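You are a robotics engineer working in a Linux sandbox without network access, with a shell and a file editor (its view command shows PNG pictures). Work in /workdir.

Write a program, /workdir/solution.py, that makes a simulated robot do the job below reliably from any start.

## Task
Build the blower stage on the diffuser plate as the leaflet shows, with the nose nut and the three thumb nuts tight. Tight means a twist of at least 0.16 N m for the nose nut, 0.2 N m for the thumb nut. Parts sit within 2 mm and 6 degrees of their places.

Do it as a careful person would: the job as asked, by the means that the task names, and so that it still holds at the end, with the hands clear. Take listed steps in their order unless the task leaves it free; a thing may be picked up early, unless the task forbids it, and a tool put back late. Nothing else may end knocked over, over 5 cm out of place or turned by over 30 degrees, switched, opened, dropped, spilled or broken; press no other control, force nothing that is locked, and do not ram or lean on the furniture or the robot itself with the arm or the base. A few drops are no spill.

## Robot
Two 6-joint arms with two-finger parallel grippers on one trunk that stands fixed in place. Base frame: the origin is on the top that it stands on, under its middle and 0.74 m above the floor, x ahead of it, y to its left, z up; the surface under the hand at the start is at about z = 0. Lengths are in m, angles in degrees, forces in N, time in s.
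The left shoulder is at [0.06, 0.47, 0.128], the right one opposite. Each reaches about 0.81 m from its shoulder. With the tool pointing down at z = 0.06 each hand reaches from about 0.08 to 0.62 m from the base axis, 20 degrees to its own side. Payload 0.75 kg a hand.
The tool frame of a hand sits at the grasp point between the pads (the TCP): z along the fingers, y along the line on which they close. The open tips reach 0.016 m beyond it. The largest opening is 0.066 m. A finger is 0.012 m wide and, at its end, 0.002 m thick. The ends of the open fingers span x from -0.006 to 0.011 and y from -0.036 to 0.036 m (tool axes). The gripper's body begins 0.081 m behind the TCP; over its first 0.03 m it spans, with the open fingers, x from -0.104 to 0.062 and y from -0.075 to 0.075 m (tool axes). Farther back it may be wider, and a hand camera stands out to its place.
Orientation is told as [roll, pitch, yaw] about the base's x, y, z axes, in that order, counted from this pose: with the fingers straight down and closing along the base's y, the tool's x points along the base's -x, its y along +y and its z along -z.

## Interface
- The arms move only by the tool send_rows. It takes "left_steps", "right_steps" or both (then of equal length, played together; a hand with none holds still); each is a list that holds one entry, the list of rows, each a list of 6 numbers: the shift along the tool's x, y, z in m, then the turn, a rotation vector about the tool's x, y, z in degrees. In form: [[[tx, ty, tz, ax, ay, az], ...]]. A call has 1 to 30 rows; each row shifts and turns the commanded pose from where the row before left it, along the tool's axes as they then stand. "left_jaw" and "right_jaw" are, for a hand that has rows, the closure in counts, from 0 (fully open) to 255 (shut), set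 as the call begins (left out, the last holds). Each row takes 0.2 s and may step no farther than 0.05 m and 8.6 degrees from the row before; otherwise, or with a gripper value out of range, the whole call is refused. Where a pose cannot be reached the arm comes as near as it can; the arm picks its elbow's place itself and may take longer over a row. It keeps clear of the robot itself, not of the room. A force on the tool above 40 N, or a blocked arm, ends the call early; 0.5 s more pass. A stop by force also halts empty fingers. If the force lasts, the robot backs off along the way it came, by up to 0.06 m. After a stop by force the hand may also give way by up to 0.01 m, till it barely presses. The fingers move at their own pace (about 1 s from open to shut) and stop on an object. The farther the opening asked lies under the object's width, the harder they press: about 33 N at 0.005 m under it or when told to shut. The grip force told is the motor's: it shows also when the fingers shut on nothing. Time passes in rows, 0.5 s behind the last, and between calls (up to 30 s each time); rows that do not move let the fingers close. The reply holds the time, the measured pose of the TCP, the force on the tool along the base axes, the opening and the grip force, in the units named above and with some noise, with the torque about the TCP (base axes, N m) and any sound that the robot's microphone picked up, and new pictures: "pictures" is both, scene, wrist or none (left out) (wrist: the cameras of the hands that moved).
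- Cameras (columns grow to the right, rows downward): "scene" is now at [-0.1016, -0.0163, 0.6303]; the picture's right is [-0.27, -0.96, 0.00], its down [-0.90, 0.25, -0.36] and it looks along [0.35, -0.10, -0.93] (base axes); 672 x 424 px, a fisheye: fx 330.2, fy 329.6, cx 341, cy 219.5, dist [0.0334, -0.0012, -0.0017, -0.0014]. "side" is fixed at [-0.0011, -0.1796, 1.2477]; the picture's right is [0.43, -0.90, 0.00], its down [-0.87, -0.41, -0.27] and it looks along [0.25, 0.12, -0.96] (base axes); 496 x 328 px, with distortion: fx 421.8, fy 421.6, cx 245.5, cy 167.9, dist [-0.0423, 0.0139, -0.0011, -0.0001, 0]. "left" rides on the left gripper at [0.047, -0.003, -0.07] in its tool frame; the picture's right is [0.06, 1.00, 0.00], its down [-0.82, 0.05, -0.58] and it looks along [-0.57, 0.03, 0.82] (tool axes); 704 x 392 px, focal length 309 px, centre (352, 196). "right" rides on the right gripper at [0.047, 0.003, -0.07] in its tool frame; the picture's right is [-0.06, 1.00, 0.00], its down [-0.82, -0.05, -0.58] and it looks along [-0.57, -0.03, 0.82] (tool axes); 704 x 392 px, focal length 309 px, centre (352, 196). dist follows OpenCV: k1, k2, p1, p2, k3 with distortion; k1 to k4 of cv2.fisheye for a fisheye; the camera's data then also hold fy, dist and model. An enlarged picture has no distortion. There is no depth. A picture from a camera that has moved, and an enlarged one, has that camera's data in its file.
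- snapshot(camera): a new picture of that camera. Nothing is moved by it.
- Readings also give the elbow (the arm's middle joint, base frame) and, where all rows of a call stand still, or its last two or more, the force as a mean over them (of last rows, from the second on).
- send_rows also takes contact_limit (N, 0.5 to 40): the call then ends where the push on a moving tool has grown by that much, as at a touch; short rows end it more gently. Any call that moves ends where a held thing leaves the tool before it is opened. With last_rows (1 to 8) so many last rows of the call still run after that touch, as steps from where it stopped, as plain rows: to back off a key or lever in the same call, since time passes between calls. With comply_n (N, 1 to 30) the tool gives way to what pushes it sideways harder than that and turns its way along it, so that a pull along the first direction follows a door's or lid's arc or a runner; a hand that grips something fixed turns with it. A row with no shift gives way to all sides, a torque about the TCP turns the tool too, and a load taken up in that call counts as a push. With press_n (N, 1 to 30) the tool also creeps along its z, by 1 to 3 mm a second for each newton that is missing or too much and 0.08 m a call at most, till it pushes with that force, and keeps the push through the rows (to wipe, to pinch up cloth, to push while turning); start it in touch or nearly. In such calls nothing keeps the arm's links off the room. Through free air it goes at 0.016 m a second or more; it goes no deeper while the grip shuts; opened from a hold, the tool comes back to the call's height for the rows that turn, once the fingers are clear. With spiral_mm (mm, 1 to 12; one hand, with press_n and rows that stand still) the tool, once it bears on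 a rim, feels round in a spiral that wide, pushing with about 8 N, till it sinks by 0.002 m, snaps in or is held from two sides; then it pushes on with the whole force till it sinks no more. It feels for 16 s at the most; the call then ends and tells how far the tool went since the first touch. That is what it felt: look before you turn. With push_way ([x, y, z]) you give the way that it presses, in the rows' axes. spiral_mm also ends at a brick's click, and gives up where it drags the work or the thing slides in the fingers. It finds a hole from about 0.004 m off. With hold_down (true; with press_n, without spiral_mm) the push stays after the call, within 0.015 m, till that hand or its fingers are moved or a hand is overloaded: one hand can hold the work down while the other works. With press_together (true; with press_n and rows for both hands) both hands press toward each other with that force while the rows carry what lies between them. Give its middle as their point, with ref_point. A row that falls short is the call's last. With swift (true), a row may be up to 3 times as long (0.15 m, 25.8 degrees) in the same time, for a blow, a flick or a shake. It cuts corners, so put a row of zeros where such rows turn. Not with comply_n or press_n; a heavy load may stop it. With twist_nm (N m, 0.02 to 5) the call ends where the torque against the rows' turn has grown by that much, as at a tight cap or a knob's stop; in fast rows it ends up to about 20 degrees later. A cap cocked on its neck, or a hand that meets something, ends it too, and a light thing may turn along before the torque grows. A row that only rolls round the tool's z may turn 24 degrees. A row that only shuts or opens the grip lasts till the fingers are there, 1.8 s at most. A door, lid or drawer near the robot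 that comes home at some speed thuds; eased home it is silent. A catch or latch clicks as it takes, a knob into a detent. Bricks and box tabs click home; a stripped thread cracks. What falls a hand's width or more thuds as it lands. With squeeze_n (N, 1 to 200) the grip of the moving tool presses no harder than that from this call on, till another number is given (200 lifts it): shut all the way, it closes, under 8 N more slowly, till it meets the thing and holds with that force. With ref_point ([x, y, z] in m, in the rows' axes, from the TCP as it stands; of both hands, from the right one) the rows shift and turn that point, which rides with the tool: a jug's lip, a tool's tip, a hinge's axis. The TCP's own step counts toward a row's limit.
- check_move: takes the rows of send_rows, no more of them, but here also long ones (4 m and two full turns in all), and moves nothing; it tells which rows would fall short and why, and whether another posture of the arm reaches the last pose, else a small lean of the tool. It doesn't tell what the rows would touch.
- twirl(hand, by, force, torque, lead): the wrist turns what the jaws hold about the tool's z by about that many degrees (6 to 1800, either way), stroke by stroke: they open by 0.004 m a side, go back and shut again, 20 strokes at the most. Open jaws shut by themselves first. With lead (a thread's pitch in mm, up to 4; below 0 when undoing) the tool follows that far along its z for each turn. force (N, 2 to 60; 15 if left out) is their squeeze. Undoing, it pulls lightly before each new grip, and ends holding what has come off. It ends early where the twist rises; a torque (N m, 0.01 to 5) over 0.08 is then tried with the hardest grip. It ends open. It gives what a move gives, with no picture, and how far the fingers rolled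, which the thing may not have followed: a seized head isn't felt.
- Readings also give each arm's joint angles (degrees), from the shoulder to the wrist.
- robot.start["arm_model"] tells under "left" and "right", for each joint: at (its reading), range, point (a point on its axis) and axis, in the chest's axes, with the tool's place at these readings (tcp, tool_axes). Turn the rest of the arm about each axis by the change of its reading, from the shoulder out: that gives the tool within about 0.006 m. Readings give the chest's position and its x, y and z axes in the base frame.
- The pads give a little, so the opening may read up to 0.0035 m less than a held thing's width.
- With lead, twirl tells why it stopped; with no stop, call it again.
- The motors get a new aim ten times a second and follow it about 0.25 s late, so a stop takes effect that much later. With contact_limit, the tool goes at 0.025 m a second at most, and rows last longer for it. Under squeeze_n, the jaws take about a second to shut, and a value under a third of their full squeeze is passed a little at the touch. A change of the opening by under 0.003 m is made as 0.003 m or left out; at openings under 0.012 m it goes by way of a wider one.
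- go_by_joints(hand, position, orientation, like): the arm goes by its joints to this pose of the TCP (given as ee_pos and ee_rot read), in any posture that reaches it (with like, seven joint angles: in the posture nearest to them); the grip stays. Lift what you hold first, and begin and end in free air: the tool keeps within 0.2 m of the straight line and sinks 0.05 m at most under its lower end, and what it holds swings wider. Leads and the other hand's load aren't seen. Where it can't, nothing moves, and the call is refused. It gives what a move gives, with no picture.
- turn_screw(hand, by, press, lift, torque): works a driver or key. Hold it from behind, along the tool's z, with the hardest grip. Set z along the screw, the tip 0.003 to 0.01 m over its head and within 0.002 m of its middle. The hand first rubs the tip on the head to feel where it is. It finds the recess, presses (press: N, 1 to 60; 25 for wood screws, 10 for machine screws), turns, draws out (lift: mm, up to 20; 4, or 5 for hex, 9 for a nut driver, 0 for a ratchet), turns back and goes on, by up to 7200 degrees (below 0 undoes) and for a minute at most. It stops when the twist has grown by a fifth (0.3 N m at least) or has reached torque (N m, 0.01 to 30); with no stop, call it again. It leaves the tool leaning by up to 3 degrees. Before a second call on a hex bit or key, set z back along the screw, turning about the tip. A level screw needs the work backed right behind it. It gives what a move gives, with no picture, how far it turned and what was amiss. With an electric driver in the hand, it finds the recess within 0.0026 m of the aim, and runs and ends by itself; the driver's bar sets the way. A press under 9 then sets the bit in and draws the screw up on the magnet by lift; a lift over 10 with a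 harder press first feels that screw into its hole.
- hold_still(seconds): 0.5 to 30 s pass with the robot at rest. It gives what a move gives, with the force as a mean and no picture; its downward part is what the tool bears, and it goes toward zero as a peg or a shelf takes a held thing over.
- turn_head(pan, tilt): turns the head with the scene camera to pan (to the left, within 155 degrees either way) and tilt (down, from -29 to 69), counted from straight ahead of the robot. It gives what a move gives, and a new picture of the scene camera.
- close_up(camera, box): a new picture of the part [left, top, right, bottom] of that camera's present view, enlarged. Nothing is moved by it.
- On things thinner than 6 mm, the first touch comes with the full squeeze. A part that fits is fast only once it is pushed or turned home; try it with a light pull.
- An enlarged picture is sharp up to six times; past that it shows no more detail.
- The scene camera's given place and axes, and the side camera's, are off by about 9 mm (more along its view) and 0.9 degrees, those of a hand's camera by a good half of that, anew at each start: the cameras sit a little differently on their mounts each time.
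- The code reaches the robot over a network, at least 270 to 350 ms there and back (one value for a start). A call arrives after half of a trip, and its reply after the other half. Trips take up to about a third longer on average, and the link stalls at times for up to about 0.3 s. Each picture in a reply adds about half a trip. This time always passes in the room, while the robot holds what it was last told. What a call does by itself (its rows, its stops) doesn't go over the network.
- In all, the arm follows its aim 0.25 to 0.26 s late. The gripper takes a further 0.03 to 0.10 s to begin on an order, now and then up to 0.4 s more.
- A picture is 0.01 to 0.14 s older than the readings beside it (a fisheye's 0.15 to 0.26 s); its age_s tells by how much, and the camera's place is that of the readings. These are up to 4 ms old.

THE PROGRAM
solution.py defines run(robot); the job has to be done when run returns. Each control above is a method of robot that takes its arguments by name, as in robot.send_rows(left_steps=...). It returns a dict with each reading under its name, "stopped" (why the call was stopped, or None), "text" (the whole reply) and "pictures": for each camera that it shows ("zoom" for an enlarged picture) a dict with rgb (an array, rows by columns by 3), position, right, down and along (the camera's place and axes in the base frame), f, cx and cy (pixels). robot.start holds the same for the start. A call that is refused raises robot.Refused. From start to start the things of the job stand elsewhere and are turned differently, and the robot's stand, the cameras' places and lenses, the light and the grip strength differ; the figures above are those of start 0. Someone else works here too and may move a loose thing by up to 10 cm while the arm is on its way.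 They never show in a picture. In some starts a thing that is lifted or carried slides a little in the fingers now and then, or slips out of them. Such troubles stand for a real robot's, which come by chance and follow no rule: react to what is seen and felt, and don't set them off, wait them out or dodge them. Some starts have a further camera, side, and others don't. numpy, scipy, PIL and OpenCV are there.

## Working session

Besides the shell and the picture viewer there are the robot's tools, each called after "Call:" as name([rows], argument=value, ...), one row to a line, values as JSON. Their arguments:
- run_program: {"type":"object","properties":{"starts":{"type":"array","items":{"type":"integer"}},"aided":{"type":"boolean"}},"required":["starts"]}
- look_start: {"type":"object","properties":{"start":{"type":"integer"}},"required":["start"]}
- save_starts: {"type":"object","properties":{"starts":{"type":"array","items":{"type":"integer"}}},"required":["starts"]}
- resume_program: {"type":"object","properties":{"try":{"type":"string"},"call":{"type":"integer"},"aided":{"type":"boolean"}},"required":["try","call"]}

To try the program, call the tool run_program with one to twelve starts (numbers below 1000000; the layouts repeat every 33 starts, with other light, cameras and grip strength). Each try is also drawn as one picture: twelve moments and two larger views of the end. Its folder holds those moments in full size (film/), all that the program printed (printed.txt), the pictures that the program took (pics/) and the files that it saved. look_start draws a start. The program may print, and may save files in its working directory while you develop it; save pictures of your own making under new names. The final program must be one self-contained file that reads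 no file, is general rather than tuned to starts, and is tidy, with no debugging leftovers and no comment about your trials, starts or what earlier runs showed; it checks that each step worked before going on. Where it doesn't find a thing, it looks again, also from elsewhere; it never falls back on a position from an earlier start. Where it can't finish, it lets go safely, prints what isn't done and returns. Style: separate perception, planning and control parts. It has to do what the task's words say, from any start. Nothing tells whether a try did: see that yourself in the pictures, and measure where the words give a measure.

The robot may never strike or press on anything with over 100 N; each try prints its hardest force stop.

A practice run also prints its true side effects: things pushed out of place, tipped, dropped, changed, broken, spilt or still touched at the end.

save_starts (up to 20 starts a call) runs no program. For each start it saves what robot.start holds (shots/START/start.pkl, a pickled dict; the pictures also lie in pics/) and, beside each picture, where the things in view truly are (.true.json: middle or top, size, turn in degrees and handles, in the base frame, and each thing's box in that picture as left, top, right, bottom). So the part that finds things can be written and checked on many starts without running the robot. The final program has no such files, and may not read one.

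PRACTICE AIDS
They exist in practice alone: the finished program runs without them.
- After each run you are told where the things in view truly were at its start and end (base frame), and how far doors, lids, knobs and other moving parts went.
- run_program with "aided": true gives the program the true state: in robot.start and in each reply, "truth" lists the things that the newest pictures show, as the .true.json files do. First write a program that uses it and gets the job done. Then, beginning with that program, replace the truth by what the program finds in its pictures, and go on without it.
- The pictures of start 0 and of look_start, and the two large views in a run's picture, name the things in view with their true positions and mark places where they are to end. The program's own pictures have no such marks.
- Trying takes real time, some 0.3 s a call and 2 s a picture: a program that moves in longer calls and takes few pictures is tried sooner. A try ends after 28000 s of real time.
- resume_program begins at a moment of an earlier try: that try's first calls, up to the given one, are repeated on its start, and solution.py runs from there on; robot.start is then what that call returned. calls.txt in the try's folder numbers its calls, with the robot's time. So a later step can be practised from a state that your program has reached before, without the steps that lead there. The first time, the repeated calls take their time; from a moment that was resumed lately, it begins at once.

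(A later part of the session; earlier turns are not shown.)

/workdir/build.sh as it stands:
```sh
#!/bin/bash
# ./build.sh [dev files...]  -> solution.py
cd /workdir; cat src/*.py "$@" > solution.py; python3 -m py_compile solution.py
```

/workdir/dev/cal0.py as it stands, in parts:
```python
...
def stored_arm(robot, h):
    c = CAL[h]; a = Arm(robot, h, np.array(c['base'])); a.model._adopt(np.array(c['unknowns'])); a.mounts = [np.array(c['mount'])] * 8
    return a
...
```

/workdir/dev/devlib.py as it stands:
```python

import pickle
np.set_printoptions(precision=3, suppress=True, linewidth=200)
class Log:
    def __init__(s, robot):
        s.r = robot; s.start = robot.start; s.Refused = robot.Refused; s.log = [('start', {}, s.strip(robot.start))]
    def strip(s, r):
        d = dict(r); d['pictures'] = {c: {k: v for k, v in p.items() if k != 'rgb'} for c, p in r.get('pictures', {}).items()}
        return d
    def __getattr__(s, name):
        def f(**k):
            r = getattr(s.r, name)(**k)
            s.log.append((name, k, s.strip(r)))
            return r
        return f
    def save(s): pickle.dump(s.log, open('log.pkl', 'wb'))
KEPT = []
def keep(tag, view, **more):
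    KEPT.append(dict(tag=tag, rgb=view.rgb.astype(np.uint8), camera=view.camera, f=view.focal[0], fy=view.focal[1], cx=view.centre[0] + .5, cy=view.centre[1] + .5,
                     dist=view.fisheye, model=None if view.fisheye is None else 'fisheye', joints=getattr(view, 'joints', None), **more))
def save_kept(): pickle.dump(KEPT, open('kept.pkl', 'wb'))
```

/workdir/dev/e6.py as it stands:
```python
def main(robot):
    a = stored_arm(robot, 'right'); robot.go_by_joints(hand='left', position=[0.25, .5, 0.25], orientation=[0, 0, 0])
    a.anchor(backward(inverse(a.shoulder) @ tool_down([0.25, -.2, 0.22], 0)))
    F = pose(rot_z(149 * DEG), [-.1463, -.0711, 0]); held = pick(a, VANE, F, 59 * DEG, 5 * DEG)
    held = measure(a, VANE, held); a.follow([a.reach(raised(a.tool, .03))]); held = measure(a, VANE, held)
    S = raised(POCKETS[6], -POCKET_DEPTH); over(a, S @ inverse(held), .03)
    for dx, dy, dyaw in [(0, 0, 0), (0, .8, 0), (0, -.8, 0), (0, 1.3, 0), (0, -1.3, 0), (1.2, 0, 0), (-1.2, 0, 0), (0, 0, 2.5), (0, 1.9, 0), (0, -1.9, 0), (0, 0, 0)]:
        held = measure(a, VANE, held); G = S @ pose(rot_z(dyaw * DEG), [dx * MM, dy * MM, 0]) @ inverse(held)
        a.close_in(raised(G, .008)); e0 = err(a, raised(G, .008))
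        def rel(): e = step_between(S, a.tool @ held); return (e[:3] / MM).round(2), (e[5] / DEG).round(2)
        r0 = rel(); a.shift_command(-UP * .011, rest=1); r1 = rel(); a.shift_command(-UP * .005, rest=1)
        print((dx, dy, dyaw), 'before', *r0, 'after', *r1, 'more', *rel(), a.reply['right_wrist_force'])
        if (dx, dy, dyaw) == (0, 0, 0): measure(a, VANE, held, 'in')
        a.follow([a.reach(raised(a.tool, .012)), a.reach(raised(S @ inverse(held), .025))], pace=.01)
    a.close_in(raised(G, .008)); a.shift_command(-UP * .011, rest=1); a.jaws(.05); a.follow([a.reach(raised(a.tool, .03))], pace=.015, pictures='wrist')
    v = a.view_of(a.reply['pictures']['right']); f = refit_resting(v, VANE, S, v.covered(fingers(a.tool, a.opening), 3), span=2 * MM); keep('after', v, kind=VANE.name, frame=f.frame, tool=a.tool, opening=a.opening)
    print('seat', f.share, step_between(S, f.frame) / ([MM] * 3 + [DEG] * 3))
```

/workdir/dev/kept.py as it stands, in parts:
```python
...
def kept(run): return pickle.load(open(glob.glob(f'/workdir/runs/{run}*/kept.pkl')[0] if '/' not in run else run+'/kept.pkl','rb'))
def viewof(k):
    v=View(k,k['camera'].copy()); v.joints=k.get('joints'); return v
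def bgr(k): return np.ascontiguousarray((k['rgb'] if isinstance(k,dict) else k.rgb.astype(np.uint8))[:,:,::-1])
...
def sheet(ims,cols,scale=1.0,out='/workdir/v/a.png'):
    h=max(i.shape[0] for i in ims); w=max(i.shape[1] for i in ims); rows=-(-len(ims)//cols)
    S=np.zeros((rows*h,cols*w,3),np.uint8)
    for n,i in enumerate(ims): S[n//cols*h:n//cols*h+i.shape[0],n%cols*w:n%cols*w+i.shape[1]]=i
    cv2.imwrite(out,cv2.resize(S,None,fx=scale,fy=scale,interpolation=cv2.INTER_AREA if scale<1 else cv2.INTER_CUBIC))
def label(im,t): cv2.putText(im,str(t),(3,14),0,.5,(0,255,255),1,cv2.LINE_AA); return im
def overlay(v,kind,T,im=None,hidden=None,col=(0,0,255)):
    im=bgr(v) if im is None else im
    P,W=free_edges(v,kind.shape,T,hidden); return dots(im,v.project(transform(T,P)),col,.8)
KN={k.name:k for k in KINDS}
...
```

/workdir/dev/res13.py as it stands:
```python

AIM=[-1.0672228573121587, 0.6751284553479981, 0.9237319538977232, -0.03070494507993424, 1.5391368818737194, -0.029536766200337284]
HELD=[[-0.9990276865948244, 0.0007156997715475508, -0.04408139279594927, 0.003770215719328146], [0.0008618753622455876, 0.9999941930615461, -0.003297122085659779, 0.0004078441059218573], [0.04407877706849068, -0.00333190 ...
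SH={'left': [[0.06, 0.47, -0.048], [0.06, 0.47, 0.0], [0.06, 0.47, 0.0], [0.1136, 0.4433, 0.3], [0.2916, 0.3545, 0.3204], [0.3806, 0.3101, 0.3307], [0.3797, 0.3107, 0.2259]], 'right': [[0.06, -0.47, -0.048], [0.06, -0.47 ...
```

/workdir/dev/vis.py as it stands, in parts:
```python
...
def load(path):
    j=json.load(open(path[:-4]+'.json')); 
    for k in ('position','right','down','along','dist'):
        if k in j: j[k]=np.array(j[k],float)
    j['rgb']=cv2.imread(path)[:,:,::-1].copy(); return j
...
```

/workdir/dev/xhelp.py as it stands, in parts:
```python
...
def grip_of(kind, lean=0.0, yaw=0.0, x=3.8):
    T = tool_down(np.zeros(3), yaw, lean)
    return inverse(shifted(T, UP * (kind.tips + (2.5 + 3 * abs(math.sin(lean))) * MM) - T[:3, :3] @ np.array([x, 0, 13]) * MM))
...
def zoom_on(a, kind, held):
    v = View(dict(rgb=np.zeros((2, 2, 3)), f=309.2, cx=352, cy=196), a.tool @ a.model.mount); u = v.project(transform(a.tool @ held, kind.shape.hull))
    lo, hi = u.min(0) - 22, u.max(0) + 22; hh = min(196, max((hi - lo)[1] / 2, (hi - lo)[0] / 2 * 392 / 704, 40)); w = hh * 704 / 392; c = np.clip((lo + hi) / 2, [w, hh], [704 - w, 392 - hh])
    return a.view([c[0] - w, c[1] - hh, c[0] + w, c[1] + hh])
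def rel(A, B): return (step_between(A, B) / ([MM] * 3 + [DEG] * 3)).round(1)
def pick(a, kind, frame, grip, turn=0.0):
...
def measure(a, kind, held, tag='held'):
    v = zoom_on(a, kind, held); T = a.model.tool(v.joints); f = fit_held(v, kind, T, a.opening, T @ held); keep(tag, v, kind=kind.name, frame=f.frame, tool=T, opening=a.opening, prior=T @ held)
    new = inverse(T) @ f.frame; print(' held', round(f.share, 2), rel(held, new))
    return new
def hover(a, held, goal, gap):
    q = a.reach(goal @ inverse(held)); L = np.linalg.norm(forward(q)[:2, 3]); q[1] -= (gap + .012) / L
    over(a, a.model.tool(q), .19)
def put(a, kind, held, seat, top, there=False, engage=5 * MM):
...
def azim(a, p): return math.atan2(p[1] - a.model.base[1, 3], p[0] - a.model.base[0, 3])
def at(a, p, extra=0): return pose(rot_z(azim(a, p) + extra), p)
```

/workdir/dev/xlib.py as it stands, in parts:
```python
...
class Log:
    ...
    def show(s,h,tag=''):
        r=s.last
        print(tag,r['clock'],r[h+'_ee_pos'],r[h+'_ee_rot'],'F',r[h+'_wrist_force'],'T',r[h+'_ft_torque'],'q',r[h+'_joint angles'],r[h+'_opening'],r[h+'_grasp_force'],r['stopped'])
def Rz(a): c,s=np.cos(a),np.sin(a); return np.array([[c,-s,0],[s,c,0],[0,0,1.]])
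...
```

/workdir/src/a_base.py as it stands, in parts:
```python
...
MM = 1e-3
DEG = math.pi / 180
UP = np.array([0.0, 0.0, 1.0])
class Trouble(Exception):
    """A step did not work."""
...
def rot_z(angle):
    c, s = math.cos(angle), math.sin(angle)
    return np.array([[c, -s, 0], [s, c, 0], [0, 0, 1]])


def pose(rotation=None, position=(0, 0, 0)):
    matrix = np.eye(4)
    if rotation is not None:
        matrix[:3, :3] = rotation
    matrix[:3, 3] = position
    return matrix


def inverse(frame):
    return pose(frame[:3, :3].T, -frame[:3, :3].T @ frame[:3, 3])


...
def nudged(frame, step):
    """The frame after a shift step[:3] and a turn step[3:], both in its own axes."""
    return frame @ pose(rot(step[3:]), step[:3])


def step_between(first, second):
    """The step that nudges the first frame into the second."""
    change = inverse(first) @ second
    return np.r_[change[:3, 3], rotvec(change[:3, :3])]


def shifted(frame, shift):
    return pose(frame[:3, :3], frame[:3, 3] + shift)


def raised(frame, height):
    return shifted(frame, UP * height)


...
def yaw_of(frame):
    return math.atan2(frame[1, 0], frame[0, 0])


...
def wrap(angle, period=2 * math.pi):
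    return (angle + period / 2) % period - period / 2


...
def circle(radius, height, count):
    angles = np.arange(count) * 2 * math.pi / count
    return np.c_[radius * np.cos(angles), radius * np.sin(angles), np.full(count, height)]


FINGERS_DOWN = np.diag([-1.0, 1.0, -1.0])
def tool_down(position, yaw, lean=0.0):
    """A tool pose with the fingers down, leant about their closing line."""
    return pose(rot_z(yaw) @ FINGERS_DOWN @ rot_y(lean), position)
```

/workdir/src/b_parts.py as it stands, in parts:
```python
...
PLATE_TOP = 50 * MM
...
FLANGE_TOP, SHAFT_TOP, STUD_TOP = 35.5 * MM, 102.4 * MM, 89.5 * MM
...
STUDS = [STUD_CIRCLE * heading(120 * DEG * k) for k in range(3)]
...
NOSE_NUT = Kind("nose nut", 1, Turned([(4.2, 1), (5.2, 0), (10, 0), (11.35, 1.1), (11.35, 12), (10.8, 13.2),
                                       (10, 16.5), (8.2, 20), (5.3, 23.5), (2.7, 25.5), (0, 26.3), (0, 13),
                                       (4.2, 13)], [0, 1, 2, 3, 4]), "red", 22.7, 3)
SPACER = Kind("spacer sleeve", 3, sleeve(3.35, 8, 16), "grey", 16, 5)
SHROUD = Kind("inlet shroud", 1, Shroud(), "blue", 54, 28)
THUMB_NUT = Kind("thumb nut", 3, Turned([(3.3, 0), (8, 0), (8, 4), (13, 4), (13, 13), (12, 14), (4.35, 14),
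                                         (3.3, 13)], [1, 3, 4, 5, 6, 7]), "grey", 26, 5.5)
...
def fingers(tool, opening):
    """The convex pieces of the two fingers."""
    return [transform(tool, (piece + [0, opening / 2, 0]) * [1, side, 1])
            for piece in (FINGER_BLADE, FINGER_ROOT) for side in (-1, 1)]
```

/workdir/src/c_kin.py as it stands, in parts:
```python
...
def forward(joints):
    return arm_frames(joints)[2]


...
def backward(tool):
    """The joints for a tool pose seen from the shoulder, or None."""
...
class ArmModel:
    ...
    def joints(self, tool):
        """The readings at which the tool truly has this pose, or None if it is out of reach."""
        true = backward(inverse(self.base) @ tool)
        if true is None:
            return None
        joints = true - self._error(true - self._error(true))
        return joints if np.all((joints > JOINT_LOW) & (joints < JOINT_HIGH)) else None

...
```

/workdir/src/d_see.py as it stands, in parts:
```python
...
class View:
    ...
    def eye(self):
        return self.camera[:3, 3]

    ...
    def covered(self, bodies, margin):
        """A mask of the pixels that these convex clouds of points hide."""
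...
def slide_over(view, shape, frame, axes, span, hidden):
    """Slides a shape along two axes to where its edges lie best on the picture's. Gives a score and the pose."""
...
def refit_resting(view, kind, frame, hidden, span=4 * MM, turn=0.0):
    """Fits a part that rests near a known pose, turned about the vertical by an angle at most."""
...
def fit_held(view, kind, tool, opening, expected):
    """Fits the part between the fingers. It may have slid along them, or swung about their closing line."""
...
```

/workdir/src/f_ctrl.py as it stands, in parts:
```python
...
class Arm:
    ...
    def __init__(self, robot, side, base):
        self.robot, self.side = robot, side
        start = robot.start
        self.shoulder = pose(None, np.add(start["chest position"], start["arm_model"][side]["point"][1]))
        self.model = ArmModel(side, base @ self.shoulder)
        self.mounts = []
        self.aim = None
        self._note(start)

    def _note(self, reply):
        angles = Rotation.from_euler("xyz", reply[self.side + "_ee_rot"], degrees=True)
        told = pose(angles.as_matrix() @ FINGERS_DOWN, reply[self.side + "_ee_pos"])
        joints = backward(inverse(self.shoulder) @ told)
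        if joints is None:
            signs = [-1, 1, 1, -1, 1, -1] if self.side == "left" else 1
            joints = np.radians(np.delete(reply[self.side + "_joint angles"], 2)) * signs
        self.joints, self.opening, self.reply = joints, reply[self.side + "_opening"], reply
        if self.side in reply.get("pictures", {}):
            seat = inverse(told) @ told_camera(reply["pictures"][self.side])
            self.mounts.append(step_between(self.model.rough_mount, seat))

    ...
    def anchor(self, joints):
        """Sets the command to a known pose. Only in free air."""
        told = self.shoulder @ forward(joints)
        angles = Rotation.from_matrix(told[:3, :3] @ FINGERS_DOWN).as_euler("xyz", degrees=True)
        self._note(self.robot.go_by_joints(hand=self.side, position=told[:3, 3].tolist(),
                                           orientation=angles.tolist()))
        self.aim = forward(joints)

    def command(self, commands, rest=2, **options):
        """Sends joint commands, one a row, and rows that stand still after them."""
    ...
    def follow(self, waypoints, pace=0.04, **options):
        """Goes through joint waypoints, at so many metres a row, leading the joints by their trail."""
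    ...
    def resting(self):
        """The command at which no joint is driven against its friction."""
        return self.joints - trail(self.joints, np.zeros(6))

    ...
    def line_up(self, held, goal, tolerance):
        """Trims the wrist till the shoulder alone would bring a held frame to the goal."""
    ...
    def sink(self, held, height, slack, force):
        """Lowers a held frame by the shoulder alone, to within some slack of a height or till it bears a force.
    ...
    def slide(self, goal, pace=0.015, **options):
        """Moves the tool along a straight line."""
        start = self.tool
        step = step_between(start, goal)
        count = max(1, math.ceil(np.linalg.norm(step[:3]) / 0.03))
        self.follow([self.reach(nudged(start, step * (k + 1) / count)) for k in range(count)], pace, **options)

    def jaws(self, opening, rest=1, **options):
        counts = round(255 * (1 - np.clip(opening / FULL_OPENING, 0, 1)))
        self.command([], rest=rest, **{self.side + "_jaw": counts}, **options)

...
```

View /workdir/v/a.png

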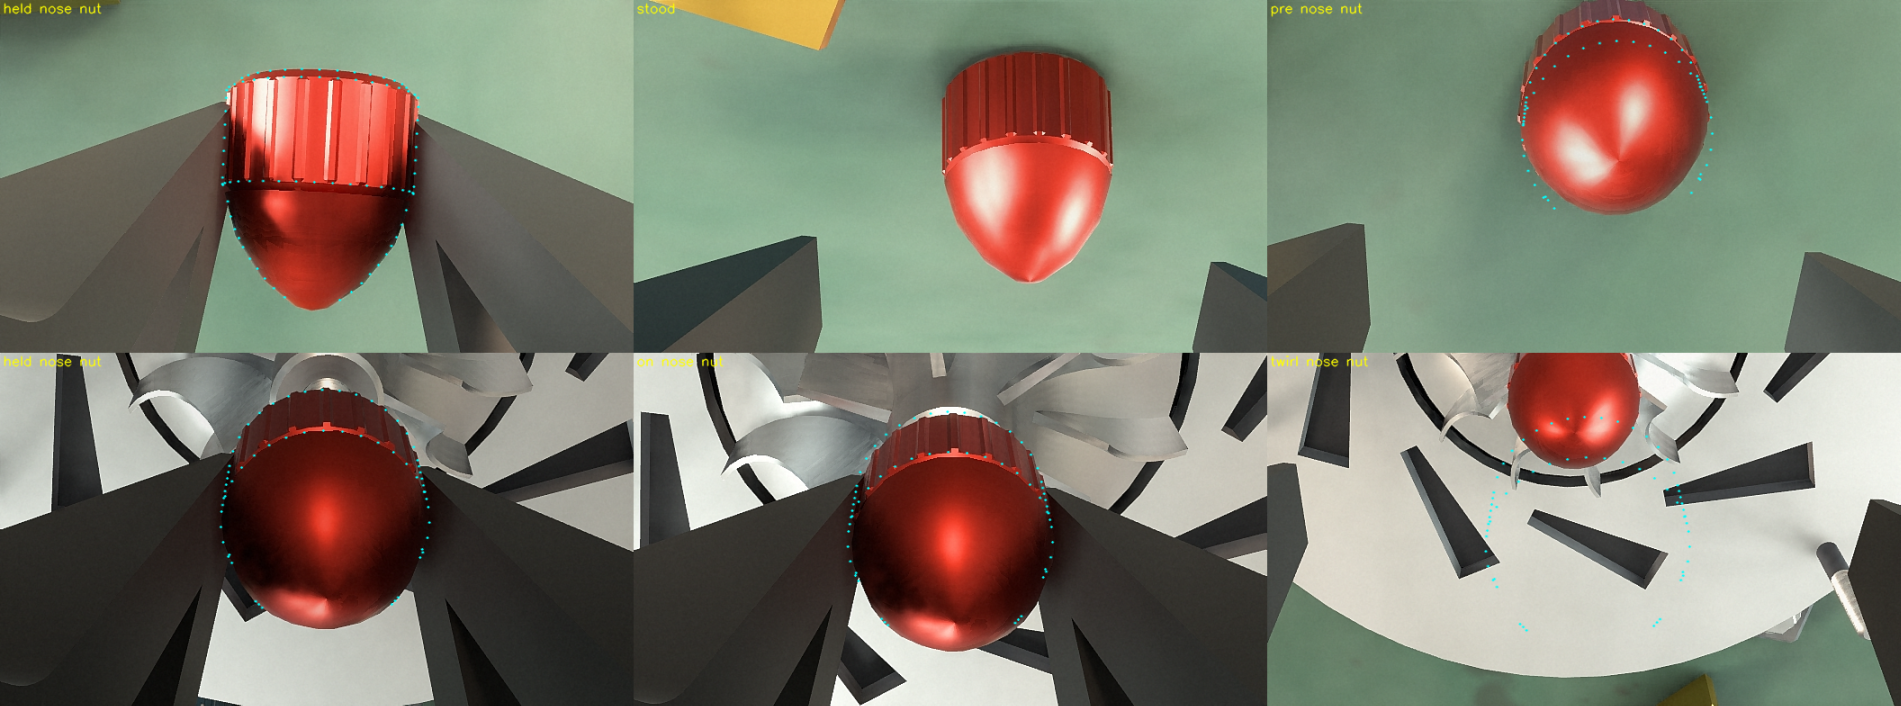

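```bash
cd /workdir
cat > dev/e13.py <<'E'

def extra(r): return [l for l in r['text'].split('\n') if not l.startswith(('left_', 'right_', 'chest', 'head', 'clock', 'left joints', 'right joints'))]
def roll(a, to, step=22, first=0, **o):
    q = backward(a.aim); n = math.ceil(abs(to - q[5] / DEG) / step); d = round((to - q[5] / DEG) / n, 2)
    a._note(a.robot.send_rows(**{a.side + '_steps': [[[0.] * 6] * first + [[0, 0, 0, 0, 0, d]] * n]}, **o)); a.aim = forward(a.joints) if a.reply['stopped'] else nudged(a.aim, [0, 0, 0, 0, 0, d * n * DEG])
def screw(a, kind, axis, z0, zend, pitch, tips, tests):
    S = a.side
    def held_at(x): return pose(FINGERS_DOWN, np.array([x, 0, 15.5 + tips]) * MM)
    def state(t, x=0):
        F = a.tool @ held_at(x); r = a.reply
        print(t, r['clock'], ((F[:3, 3] - axis) / MM).round(1), 'q6', round(a.joints[5] / DEG, 1), 'lag', round((a.joints - backward(a.aim))[5] / DEG, 2), 'T', r[S + '_ft_torque'][2], 'F', r[S + '_wrist_force'], r[S + '_opening'], r[S + '_grasp_force'], [e[:60] for e in extra(r)])
    def centre(z, x):
        h = held_at(x); F = a.tool @ h; goal = pose(rot_z(yaw_of(F)), axis + UP * z)
        if F[2, 3] < z - .002: a.slide(raised(a.tool, z - F[2, 3] + .003), rest=0)
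        a.sink(h, z, 1 * MM, 3); a.line_up(h, pose(rot_z(yaw_of(a.tool @ h)), axis + UP * (a.tool @ h)[2, 3]), .5 * MM); a.command([a.resting()], rest=0)
    op = round(255 * (1 - (kind.width + .009) / .066)); turned = 0
    for n in range(22):
        q0 = a.joints[5]; roll(a, 155, first=1, twist_nm=.12, **{S + '_jaw': 255}); turned += a.joints[5] - q0
        if n % 3 == 0 or a.reply['stopped']: state('turn')
        stop = a.reply['stopped']
        if stop: a.command([a.resting()], rest=0)
        roll(a, -155 if not stop else -60, first=1, **{S + '_jaw': op})
        if stop: break
        centre(max(zend, z0 - turned / 2 / math.pi * pitch), .5)
    print('turns', turned / 2 / math.pi)
    for x, tips in tests:
        if x is None:
            centre(zend, 1); r = a.robot.twirl(hand=S, by=60, force=60, torque=.3); a._note(r); state('twirl'); print(extra(r)); a.aim = forward(a.joints); continue
        centre(zend, x); a.jaws(0); state('grip', x); out = []
        for n in range(9):
            roll(a, backward(a.aim)[5] / DEG + 3, 1.5); out.append((round((a.joints - backward(a.aim))[5] / DEG, 2), a.reply[S + '_ft_torque'][2]))
        print(x, tips, ' '.join(f'{l:.2f}/{t:.2f}' for l, t in out)); state('end', x); a.command([a.resting()], rest=0); roll(a, -60, first=1, **{S + '_jaw': op})
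    a._note(a.robot.send_rows(**{S + '_steps': [[[0, 0, -.02, 0, 0, 0]] * 3]})); a.anchor(a.joints); keep('end', zoom_on(a, kind, inverse(a.tool) @ pose(None, axis + UP * zend)), kind=kind.name, frame=pose(None, axis + UP * zend))
def nut_on(a, kind, held, axis, top):
    entry = at(a, axis + UP * top); hover(a, held, entry, .007); held = measure(a, kind, held)
    for dx, dy in ((0, 0), (1, 0), (-1, 0), (0, 1), (0, -1)):
        a.sink(held, top + .006, 1.5 * MM, 3); a.line_up(held, shifted(entry, np.array([dx, dy, -1]) * MM), .4 * MM); r0 = rel(entry, a.tool @ held)
        z = a.sink(held, top - .012, 1.5 * MM, 5); print(' nut', r0[:3], rel(entry, a.tool @ held))
        if z < top - .0017: return z
        a.slide(raised(a.tool, .01), rest=0)
    raise Trouble('nut')
def main(robot):
    robot.start = dict(robot.start); robot.start['arm_model'] = {h: dict(point=SH[h]) for h in SH}; robot.start['pictures'] = {}
    r = robot.hold_still(seconds=0.5); robot.start.update({k: v for k, v in r.items() if k != 'pictures'})
    a = stored_arm(robot, 'left'); a.aim = forward(np.array(AIM))
    screw(a, NOSE_NUT, np.zeros(3), .0989, .092, 1.25 * MM, 1, [(0.5, 1), (2, 1), (3.5, 1), (.5, -5), (2, -5), (None, 0)])
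    a.follow([backward(inverse(a.shoulder) @ tool_down([0.25, .5, 0.25], 0))])
    a = stored_arm(robot, 'right'); a.anchor(backward(inverse(a.shoulder) @ tool_down([0.25, -.45, 0.22], 0)))
    for p, k, lean in (((.158, -.174), 1, -12), ((.45, -.068), 0, -12), ((.087, -.3), 2, 0)):
        held = pick(a, SPACER, at(a, np.array([p[0] - .31, p[1], 0])), grip_of(SPACER, lean * DEG))
        put(a, SPACER, held, at(a, STUDS[k] + UP * PLATE_TOP), STUD_TOP)
    F = pose(rot_z(-137 * DEG), [.397 - .31, -.417, 0]); best = None
    held = pick(a, SHROUD, F, grip_of(SHROUD, 0, azim(a, F[:3, 3]) + 137 * DEG), turn=60 * DEG)
    seat = min((pose(rot_z(120 * k * DEG), UP * .066) for k in range(3)), key=lambda S: abs(wrap(yaw_of(S @ inverse(held)) + math.pi - azim(a, S[:3, 3]))))
    a.slide(raised(a.tool, .1)); put(a, SHROUD, held, seat, STUD_TOP)
    for p, k in (((.363, -.151), 2),):
        held = pick(a, THUMB_NUT, at(a, np.array([p[0] - .31, p[1], 0])), grip_of(THUMB_NUT, x=1))
        z = nut_on(a, THUMB_NUT, held, STUDS[k], STUD_TOP)
        screw(a, THUMB_NUT, STUDS[k], z, .072, 1 * MM, 3, [(0.5, 3), (2, 3), (3.5, 3), (None, 3)])
E
./build.sh dev/devlib.py dev/cal0.py dev/xhelp.py dev/res13.py dev/e13.py
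```

```text
(no output)
```

Call:
resume_program(try="023_start0", call=142)

```text
start 0: the program crashed; ended at 639 s after 322 calls; force stops 0; side effects: stage shroud is still touched; picture: runs/025_start0/film.png
truly, at the start (base frame, m): diffuser vane middle [0.275, 0.259, 0.011], turned 97.0 degrees; diffuser vane middle [0.163, -0.071, 0.011], turned 149.0 degrees; diffuser vane middle [0.205, 0.182, 0.011], turned 92.0 degrees; diffuser vane middle [0.257, 0.445, 0.011], turned -103.0 degrees; diffuser vane middle [0.059, 0.068, 0.011], turned -85.0 degrees; diffuser vane middle [0.218, 0.232, 0.011], turned -6.0 degrees; diffuser vane middle [0.209, 0.397, 0.011], turned 137.0 degrees; diffuser vane middle [0.436, -0.143, 0.011], turned -77.0 degrees; diffuser vane middle [0.086, 0.226, 0.011], turned -164.0 degrees; shaft collar middle [0.102, 0.343, 0.005], turned -175.0 degrees; labyrinth seal middle [0.381, 0.28, 0.006], turned 106.0 degrees; stage impeller middle [0.505, 0.375, 0.023], turned 130.0 degrees; inlet shroud middle [0.397, -0.417, 0.023], turned -137.0 degrees; spacer sleeve middle [0.158, -0.174, 0.008], turned 70.0 degrees; spacer sleeve middle [0.087, -0.3, 0.008], turned -27.0 degrees; spacer sleeve middle [0.45, -0.068, 0.008], turned -170.0 degrees
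truly, at the end (base frame, m): diffuser vane middle [0.275, 0.259, 0.011], turned 97.0 degrees; diffuser vane middle [0.163, -0.071, 0.011], turned 149.0 degrees; diffuser vane middle [0.205, 0.182, 0.011], turned 92.0 degrees; diffuser vane middle [0.257, 0.445, 0.011], turned -103.0 degrees; diffuser vane middle [0.059, 0.068, 0.011], turned -85.0 degrees; diffuser vane middle [0.218, 0.232, 0.011], turned -6.0 degrees; diffuser vane middle [0.209, 0.397, 0.011], turned 137.0 degrees; diffuser vane middle [0.436, -0.143, 0.011], turned -77.0 degrees; diffuser vane middle [0.086, 0.226, 0.011], turned -164.0 degrees; stage impeller middle [0.31, 0.0, 0.069], turned 80.0 degrees; inlet shroud middle [0.325, 0.0, 0.119], turned -94.0 degrees; spacer sleeve middle [0.263, 0.081, 0.058], turned 69.0 degrees; spacer sleeve middle [0.263, -0.082, 0.058], turned -44.0 degrees; nose nut middle [0.31, 0.0, 0.105], turned -172.0 degrees; thumb nut middle [0.228, -0.45, 0.008], turned -140.0 degrees; thumb nut middle [0.084, -0.048, 0.008], turned -131.0 degrees
 T -0.05 F [1.4, -1.6, -0.1] 0.0 26.2 []
0.5 -5 -1.94/0.01 -1.83/0.04 -1.73/0.04 -1.73/0.02 -1.53/0.02 -1.81/0.00 -1.53/0.05 -1.72/0.02 -1.71/0.03
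end 410.4 [  7.1  -5.2 123.2] q6 -38.1 lag -1.71 T 0.03 F [4.8, -9.9, 4.8] 0.0 26.1 []
grip 429.8 [ 10.9  -1.4 120.8] q6 -64.1 lag -1.08 T 0.02 F [4.0, -3.0, 1.3] 0.0 25.9 []
2 -5 -1.69/0.00 -1.41/0.01 -1.87/0.00 -1.53/0.01 -1.75/0.01 -1.78/0.04 -1.78/0.00 -1.59/0.03 -1.83/0.04
end 441.1 [  7.6  -3.1 124.2] q6 -37.8 lag -1.83 T 0.04 F [4.6, -7.3, 3.9] 0.0 25.6 []
twirl 461.8 [  8.   -4.2 118.6] q6 -64.5 lag -1.21 T -0.01 F [-0.8, 0.6, -1.8] 0.0 25.6 ['fingers rolled: 0.0', 'strokes: 0', 'stopped: the jaws are shut, and hold nothing']
['fingers rolled: 0.0', 'strokes: 0', 'stopped: the jaws are shut, and hold nothing']
spacer sleeve pick [-0.9 -0.4 -1.7 -0.1 -0.2 -0.1] 0.76 [-151.5 -174.8   -0.3] 0.0149 482.8
 held 0.82 [ 0.8  0.3  0.4 -0.1 -0.2 -0. ]
 try [-0.1  0.   4.6] [-0.7  0.3 -9.4  0.   1.3  0.1]
 seat [-0.7 -0.2  0.3 -0.1  0.7 -0.1]
spacer sleeve pick [ 0.4 -0.   1.8  0.   0.8 -0.1] 0.75 [140.9 -67.9   0.1] 0.0149 517.3
 held 0.87 [ 0.7  0.3  0.4 -0.1 -0.3  0. ]
 try [0.3 0.  6.4] [-0.4  0.1 -7.1 -0.4  0.6  0.4]
 seat [ 1.   0.3  0.3 -0.   0.3  0.1]
spacer sleeve pick [ 0.   0.2 -0.3  0.1  0.2 -0.1] 0.76 [-221.3 -300.7   -0.3] 0.0145 547.9
 held 0.69 [ 0.4  0.3  0.3 -0.1 -0.5 -0. ]
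 try [0.5 0.3 5.3] [ 0.3 -0.2 -4.3 -0.5  0.3  0.2]
 seat [-0.2 -0.3  0.7  0.   0.5 -0.2]
inlet shroud pick [-1.1  1.2 -1.9  0.3  0.4  0.2] 0.24 [  81.3 -411.4   -0.2] 0.0545 580.2
 held 0.54 [-3.2  1.4  0.4 -0.2 -0.   0.6]
 try [-0.2 -0.4  1.8] [-0.2 -0.3  1.  -0.5 -0.3  0.1]
 try [-0.5  0.3  7.6] [-0.9  0.3  0.8 -0.4 -1.3  0.1]
 try [-0.1 -0.9  7.4] [ 0.1 -0.8  1.3 -0.7 -2.6  0.2]
 try [-1.  -0.5  6.1] [-1.8 -0.3  0.5 -0.7 -3.5  0.3]
 try [0.7 0.4 7.4] [ 0.1  0.8 -0.3 -0.7 -5.3  0.3]
Traceback (most recent call last):
  File "solution.py", line 901, in run
    try: main(robot)
         ~~~~^^^^^^^
  File "solution.py", line 1015, in main
    a.slide(raised(a.tool, .1)); put(a, SHROUD, held, seat, STUD_TOP)
                                 ~~~^^^^^^^^^^^^^^^^^^^^^^^^^^^^^^^^^
  File "solution.py", line 947, in put
    else: raise Trouble('no entry')
          ^^^^^^^^^^^^^^^^^^^^^^^^^
<run_path>.Trouble: no entry
```

```bash
cd /workdir && cut -c1-200 runs/025*/printed.txt | head -24; cat > /tmp/a.py <<'E'
exec(open('/workdir/dev/kept.py').read())
K=kept('025'); ims=[]
for k in [K[0],K[1],K[2],K[3]]+K[-2:]:
    v=viewof(k); im=bgr(k).copy()
    if 'kind' in k: overlay(v,KN[k['kind']],k['frame'],im,col=(0,0,255))
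    ims.append(label(im,k['tag']+' '+k.get('kind','')))
sheet(ims[:6],3,0.9)
E
python3 /tmp/a.py
```

```text
turn 206.2 [ -2.4   1.6 100.1] q6 154.4 lag -0.61 T 0.05 F [-8.3, 16.4, 9.3] 0.0205 32.6 []
turn 248.0 [ 0.1 -0.  99.1] q6 154.2 lag -0.75 T 0.0 F [2.8, -5.2, 6.0] 0.0208 33.0 []
turn 281.1 [-0.2  0.2 93.7] q6 154.3 lag -0.77 T 0.02 F [-0.3, 1.9, 0.1] 0.0205 33.1 []
turn 292.1 [-4.8  2.8 89.6] q6 -36.1 lag 0.0 T -0.27 F [-4.8, 7.6, 2.8] 0.0205 32.9 ['stopped in row 9 (left hand): the torque grew by the amount ']
turns 5.908548346684203
grip 309.1 [ 7.2  0.  98.5] q6 -63.5 lag -1.35 T -0.02 F [-7.0, 17.1, -9.1] 0.0208 33.2 []
0.5 1 -2.16/0.10 -2.36/0.14 -2.23/0.15 -2.45/0.15 -2.45/0.16 -2.08/0.16 -2.47/0.17 -2.45/0.15 -2.19/0.18
end 320.0 [  6.8  -3.4 100. ] q6 -37.3 lag -2.19 T 0.18 F [1.6, -3.1, -0.9] 0.0208 33.1 []
grip 338.7 [ 10.3  -1.2 115.5] q6 -64.2 lag -1.3 T 0.02 F [2.7, -0.7, -1.2] 0.0 25.2 []
2 1 -1.59/0.02 -1.68/0.01 -1.95/0.01 -1.87/0.01 -1.73/0.02 -1.57/0.00 -1.79/-0.02 -1.81/0.01 -1.81/0.03
end 349.6 [  7.1  -3.3 117.5] q6 -37.7 lag -1.81 T 0.03 F [3.3, -5.6, 0.6] 0.0 25.9 []
grip 368.9 [  8.3  -3.5 115.8] q6 -64.8 lag -1.32 T 0.02 F [3.9, -5.4, -0.1] 0.0 25.7 []
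3.5 1 -1.55/0.02 -1.58/0.04 -1.69/-0.02 -1.81/0.02 -1.70/0.02 -1.74/0.04 -1.77/0.02 -1.75/-0.01 -1.79/0.04
end 379.8 [  6.8  -2.7 118.6] q6 -38.3 lag -1.79 T 0.04 F [-3.6, 6.6, -4.4] 0.0 25.8 []
grip 399.1 [  8.2  -3.2 122.9] q6 -64.8 lag -1.36 T -0.05 F [1.4, -1.6, -0.1] 0.0 26.2 []
0.5 -5 -1.94/0.01 -1.83/0.04 -1.73/0.04 -1.73/0.02 -1.53/0.02 -1.81/0.00 -1.53/0.05 -1.72/0.02 -1.71/0.03
end 410.4 [  7.1  -5.2 123.2] q6 -38.1 lag -1.71 T 0.03 F [4.8, -9.9, 4.8] 0.0 26.1 []
grip 429.8 [ 10.9  -1.4 120.8] q6 -64.1 lag -1.08 T 0.02 F [4.0, -3.0, 1.3] 0.0 25.9 []
2 -5 -1.69/0.00 -1.41/0.01 -1.87/0.00 -1.53/0.01 -1.75/0.01 -1.78/0.04 -1.78/0.00 -1.59/0.03 -1.83/0.04
end 441.1 [  7.6  -3.1 124.2] q6 -37.8 lag -1.83 T 0.04 F [4.6, -7.3, 3.9] 0.0 25.6 []
twirl 461.8 [  8.   -4.2 118.6] q6 -64.5 lag -1.21 T -0.01 F [-0.8, 0.6, -1.8] 0.0 25.6 ['fingers rolled: 0.0', 'strokes: 0', 'stopped: the jaws are shut, and hold nothing']
['fingers rolled: 0.0', 'strokes: 0', 'stopped: the jaws are shut, and hold nothing']
spacer sleeve pick [-0.9 -0.4 -1.7 -0.1 -0.2 -0.1] 0.76 [-151.5 -174.8   -0.3] 0.0149 482.8
 held 0.82 [ 0.8  0.3  0.4 -0.1 -0.2 -0. ]
```

View /workdir/v/a.png

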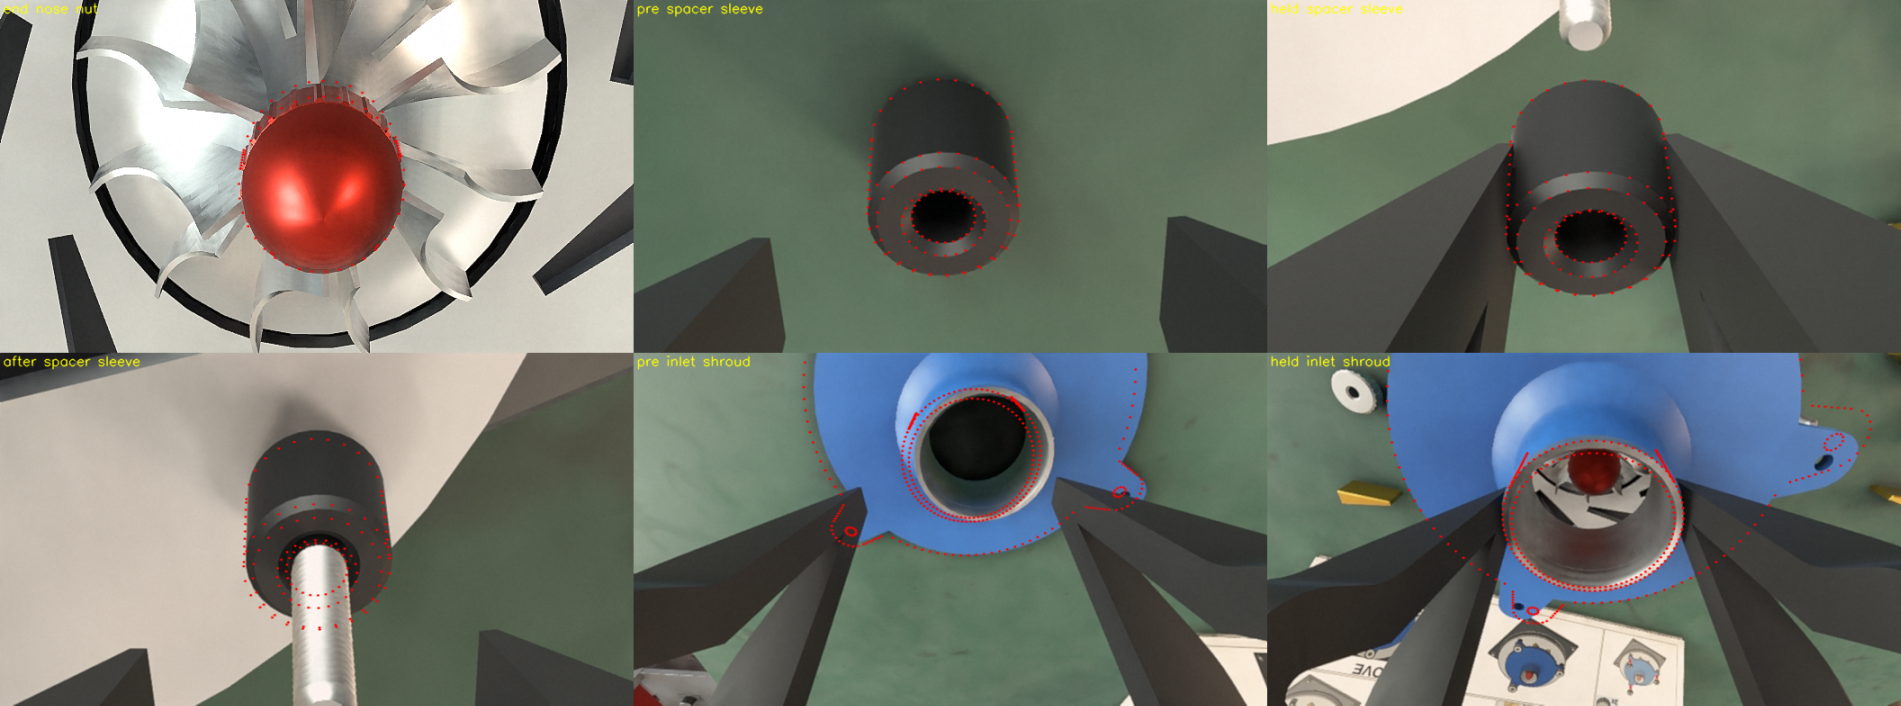

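```bash
cd /workdir
cat > /tmp/a.py <<'E'
exec(open('/workdir/dev/kept.py').read())
K=kept('025'); ims=[]
k=K[-2]; v=viewof(k); hid=v.covered(fingers(k['tool'],k['opening']),3); best=None
for yaw in np.arange(0,120,2.):
    F=pose(rot_z(yaw*DEG),[.087,-.414,0]); s,F=slide_over(v,SHROUD.shape,F,np.eye(3)[:2],10*MM,hid)
    if best is None or s>best[0]: best=s,F
f=refit_resting(v,SHROUD,best[1],hid,2*MM,2*DEG); print(best[0],f.share,f.frame[:3,3],yaw_of(f.frame)/DEG); ims.append(overlay(v,SHROUD,f.frame,hidden=hid))
k2=K[-1]; v=viewof(k2); T=k2['tool']; prior=k2['prior']@inverse(pose(k['frame'][:3,:3],k['frame'][:3,3]))@f.frame
h=inverse(T)@prior; print(h[:3,3]); h[1,3]=0
best=None
for j in range(1):
    g=fit_held(v,SHROUD,T,k2['opening'],T@h); print(g.share,g.sigma/([MM]*3+[DEG]*3),step_between(T@h,g.frame)/([MM]*3+[DEG]*3))
ims.append(overlay(v,SHROUD,g.frame,hidden=v.covered(fingers(T,k2['opening']),2)))
sheet(ims,2,1.35)
E
python3 /tmp/a.py
```

```text
0.705160992244928 0.7368421052631579 [ 0.08  -0.407  0.   ] 73.11888539038124
[0.007 0.004 0.045]
0.4659090909090909 [0.117 0.078 0.161 0.205 0.13  0.32 ] [ 0.174 -4.715  1.182  0.096  0.101 -0.547]
```

View /workdir/v/a.png

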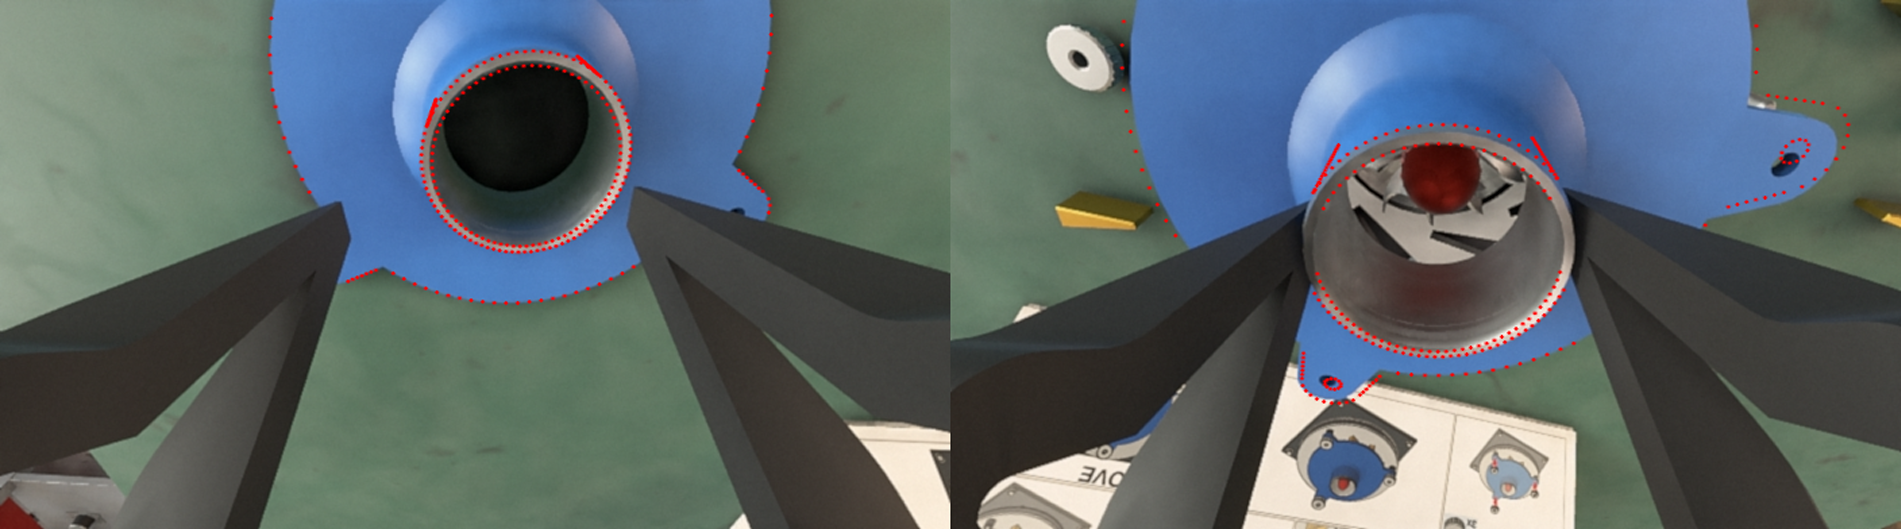

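```bash
cd /workdir && cat > /tmp/a.py <<'E'
exec(open('/workdir/dev/kept.py').read())
import json
im=np.full((1500,1000,3),255,np.uint8); px=lambda p:(int((p[0]+.15)*1000),int((.75-p[1])*1000))
for h in(.47,-.47):
    cv2.circle(im,px((.06,h)),104,(0,0,0),1); cv2.circle(im,px((.06,h)),585,(200,200,200),1)
cv2.circle(im,px((.007,0)),53,(0,0,0),1); cv2.rectangle(im,px((-.078,.655)),px((.76,-.655)),(0,160,0),1)
col={'diffuser vane':(0,170,220),'inlet shroud':(255,0,0),'stage impeller':(150,150,150),'labyrinth seal':(0,100,255),'shaft collar':(0,0,0),'spacer sleeve':(120,0,120),'nose nut':(0,0,255),'thumb nut':(0,200,0)}
S=[]
for s in range(33):
    seen={}
    for f in glob.glob(f'/workdir/shots/{s}/pics/*.true.json'):
        for t in json.load(open(f))['things']: seen[(t['name'],tuple(t['centre']))]=t
    for (n,c),t in seen.items(): cv2.circle(im,px(c),5 if n!='inlet shroud' else 9,col.get(n,(255,0,255)),-1)
    st=pickle.load(open(f'/workdir/shots/{s}/start.pkl','rb')); S.append(np.r_[st['left_ee_pos'],st['right_ee_pos'],st['left_ee_rot'],st['right_ee_rot']])
print(np.min(S,0),np.max(S,0))
cv2.imwrite('v/a.png',cv2.rotate(im,cv2.ROTATE_90_COUNTERCLOCKWISE))
E
python3 /tmp/a.py
```

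```text
[ 0.261  0.034  0.257  0.257 -0.47   0.252  0.1    0.3   -0.1   -1.1    0.2   -0.2  ] [ 0.412  0.434  0.349  0.351 -0.032  0.327  0.7    0.6    0.1    0.1    0.8    0.2  ]
```

View /workdir/v/a.png

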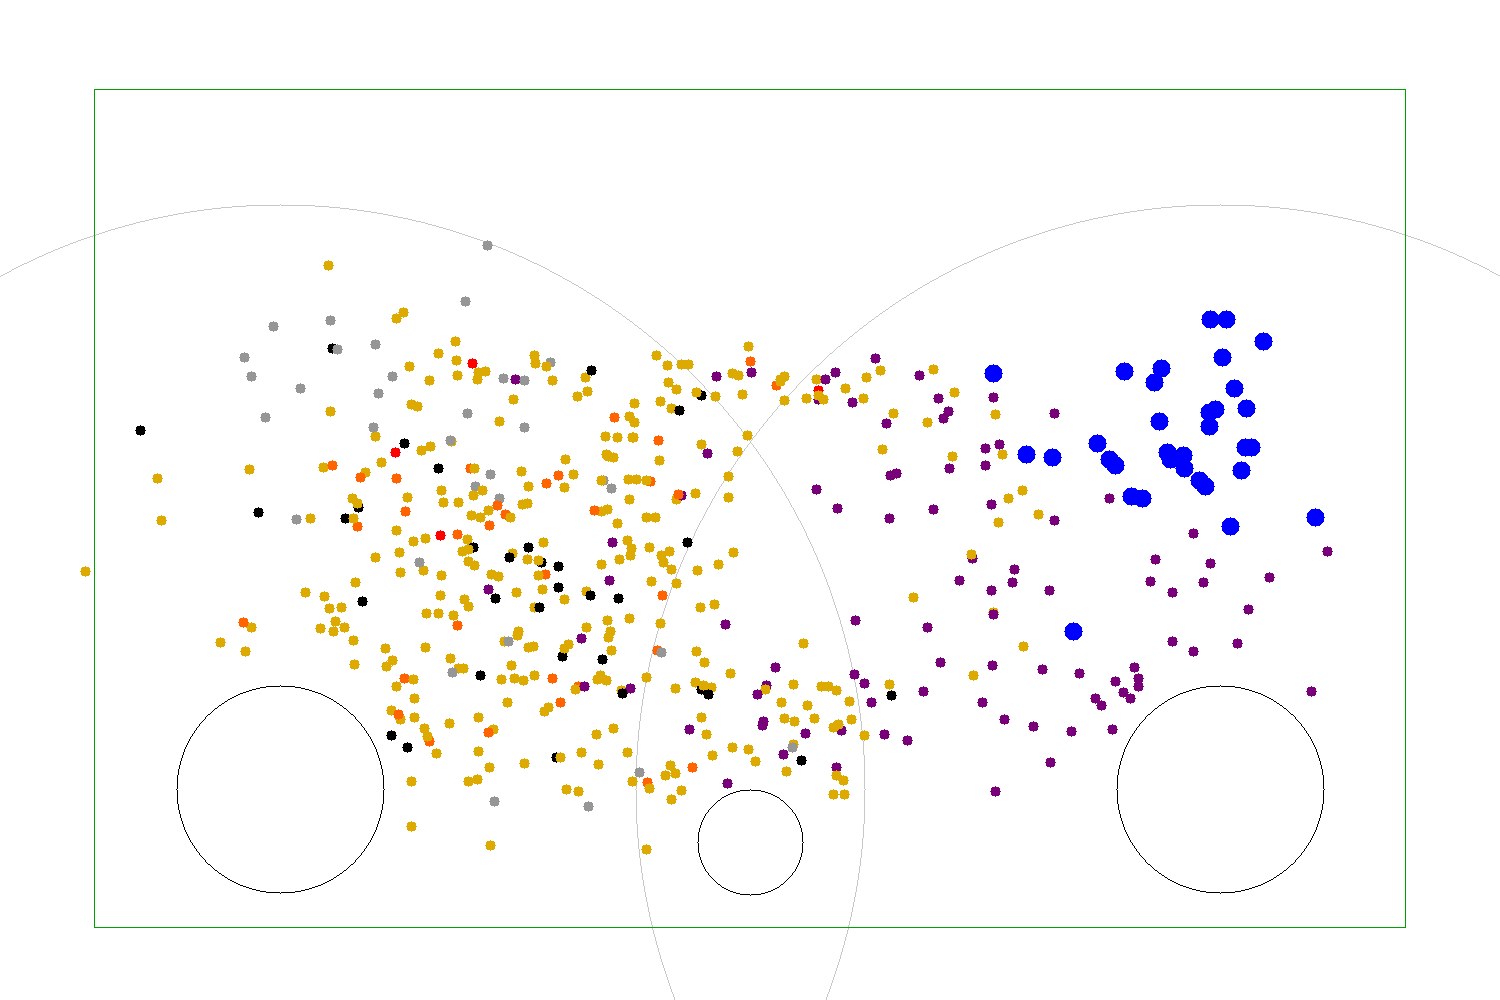

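```bash
cd /workdir && cat > /tmp/a.py <<'E'
exec(open('/workdir/dev/kept.py').read())
import json
out=set()
for s in range(33):
    for f in glob.glob(f'/workdir/shots/{s}/pics/*.true.json'):
        for t in json.load(open(f))['things']:
            if t['centre'][1]>.6 or t['centre'][0]>.58: out.add((s,t['name'],tuple(t['centre'])))
print(out)
ss=sorted({o[0] for o in out}); ims=[]
for s in ss[:3]:
    for c in ('scene','left'):
        ims.append(label(cv2.imread(glob.glob(f'/workdir/shots/{s}/pics/*{c}.png')[0]),s))
sheet(ims,2,1.1)
E
python3 /tmp/a.py
```

```text
{(13, 'stage impeller', (0.604, 0.263, 0.023)), (5, 'diffuser vane', (0.584, 0.422, 0.011)), (18, 'diffuser vane', (0.278, 0.664, 0.011)), (25, 'shaft collar', (0.419, 0.61, 0.005))}
```

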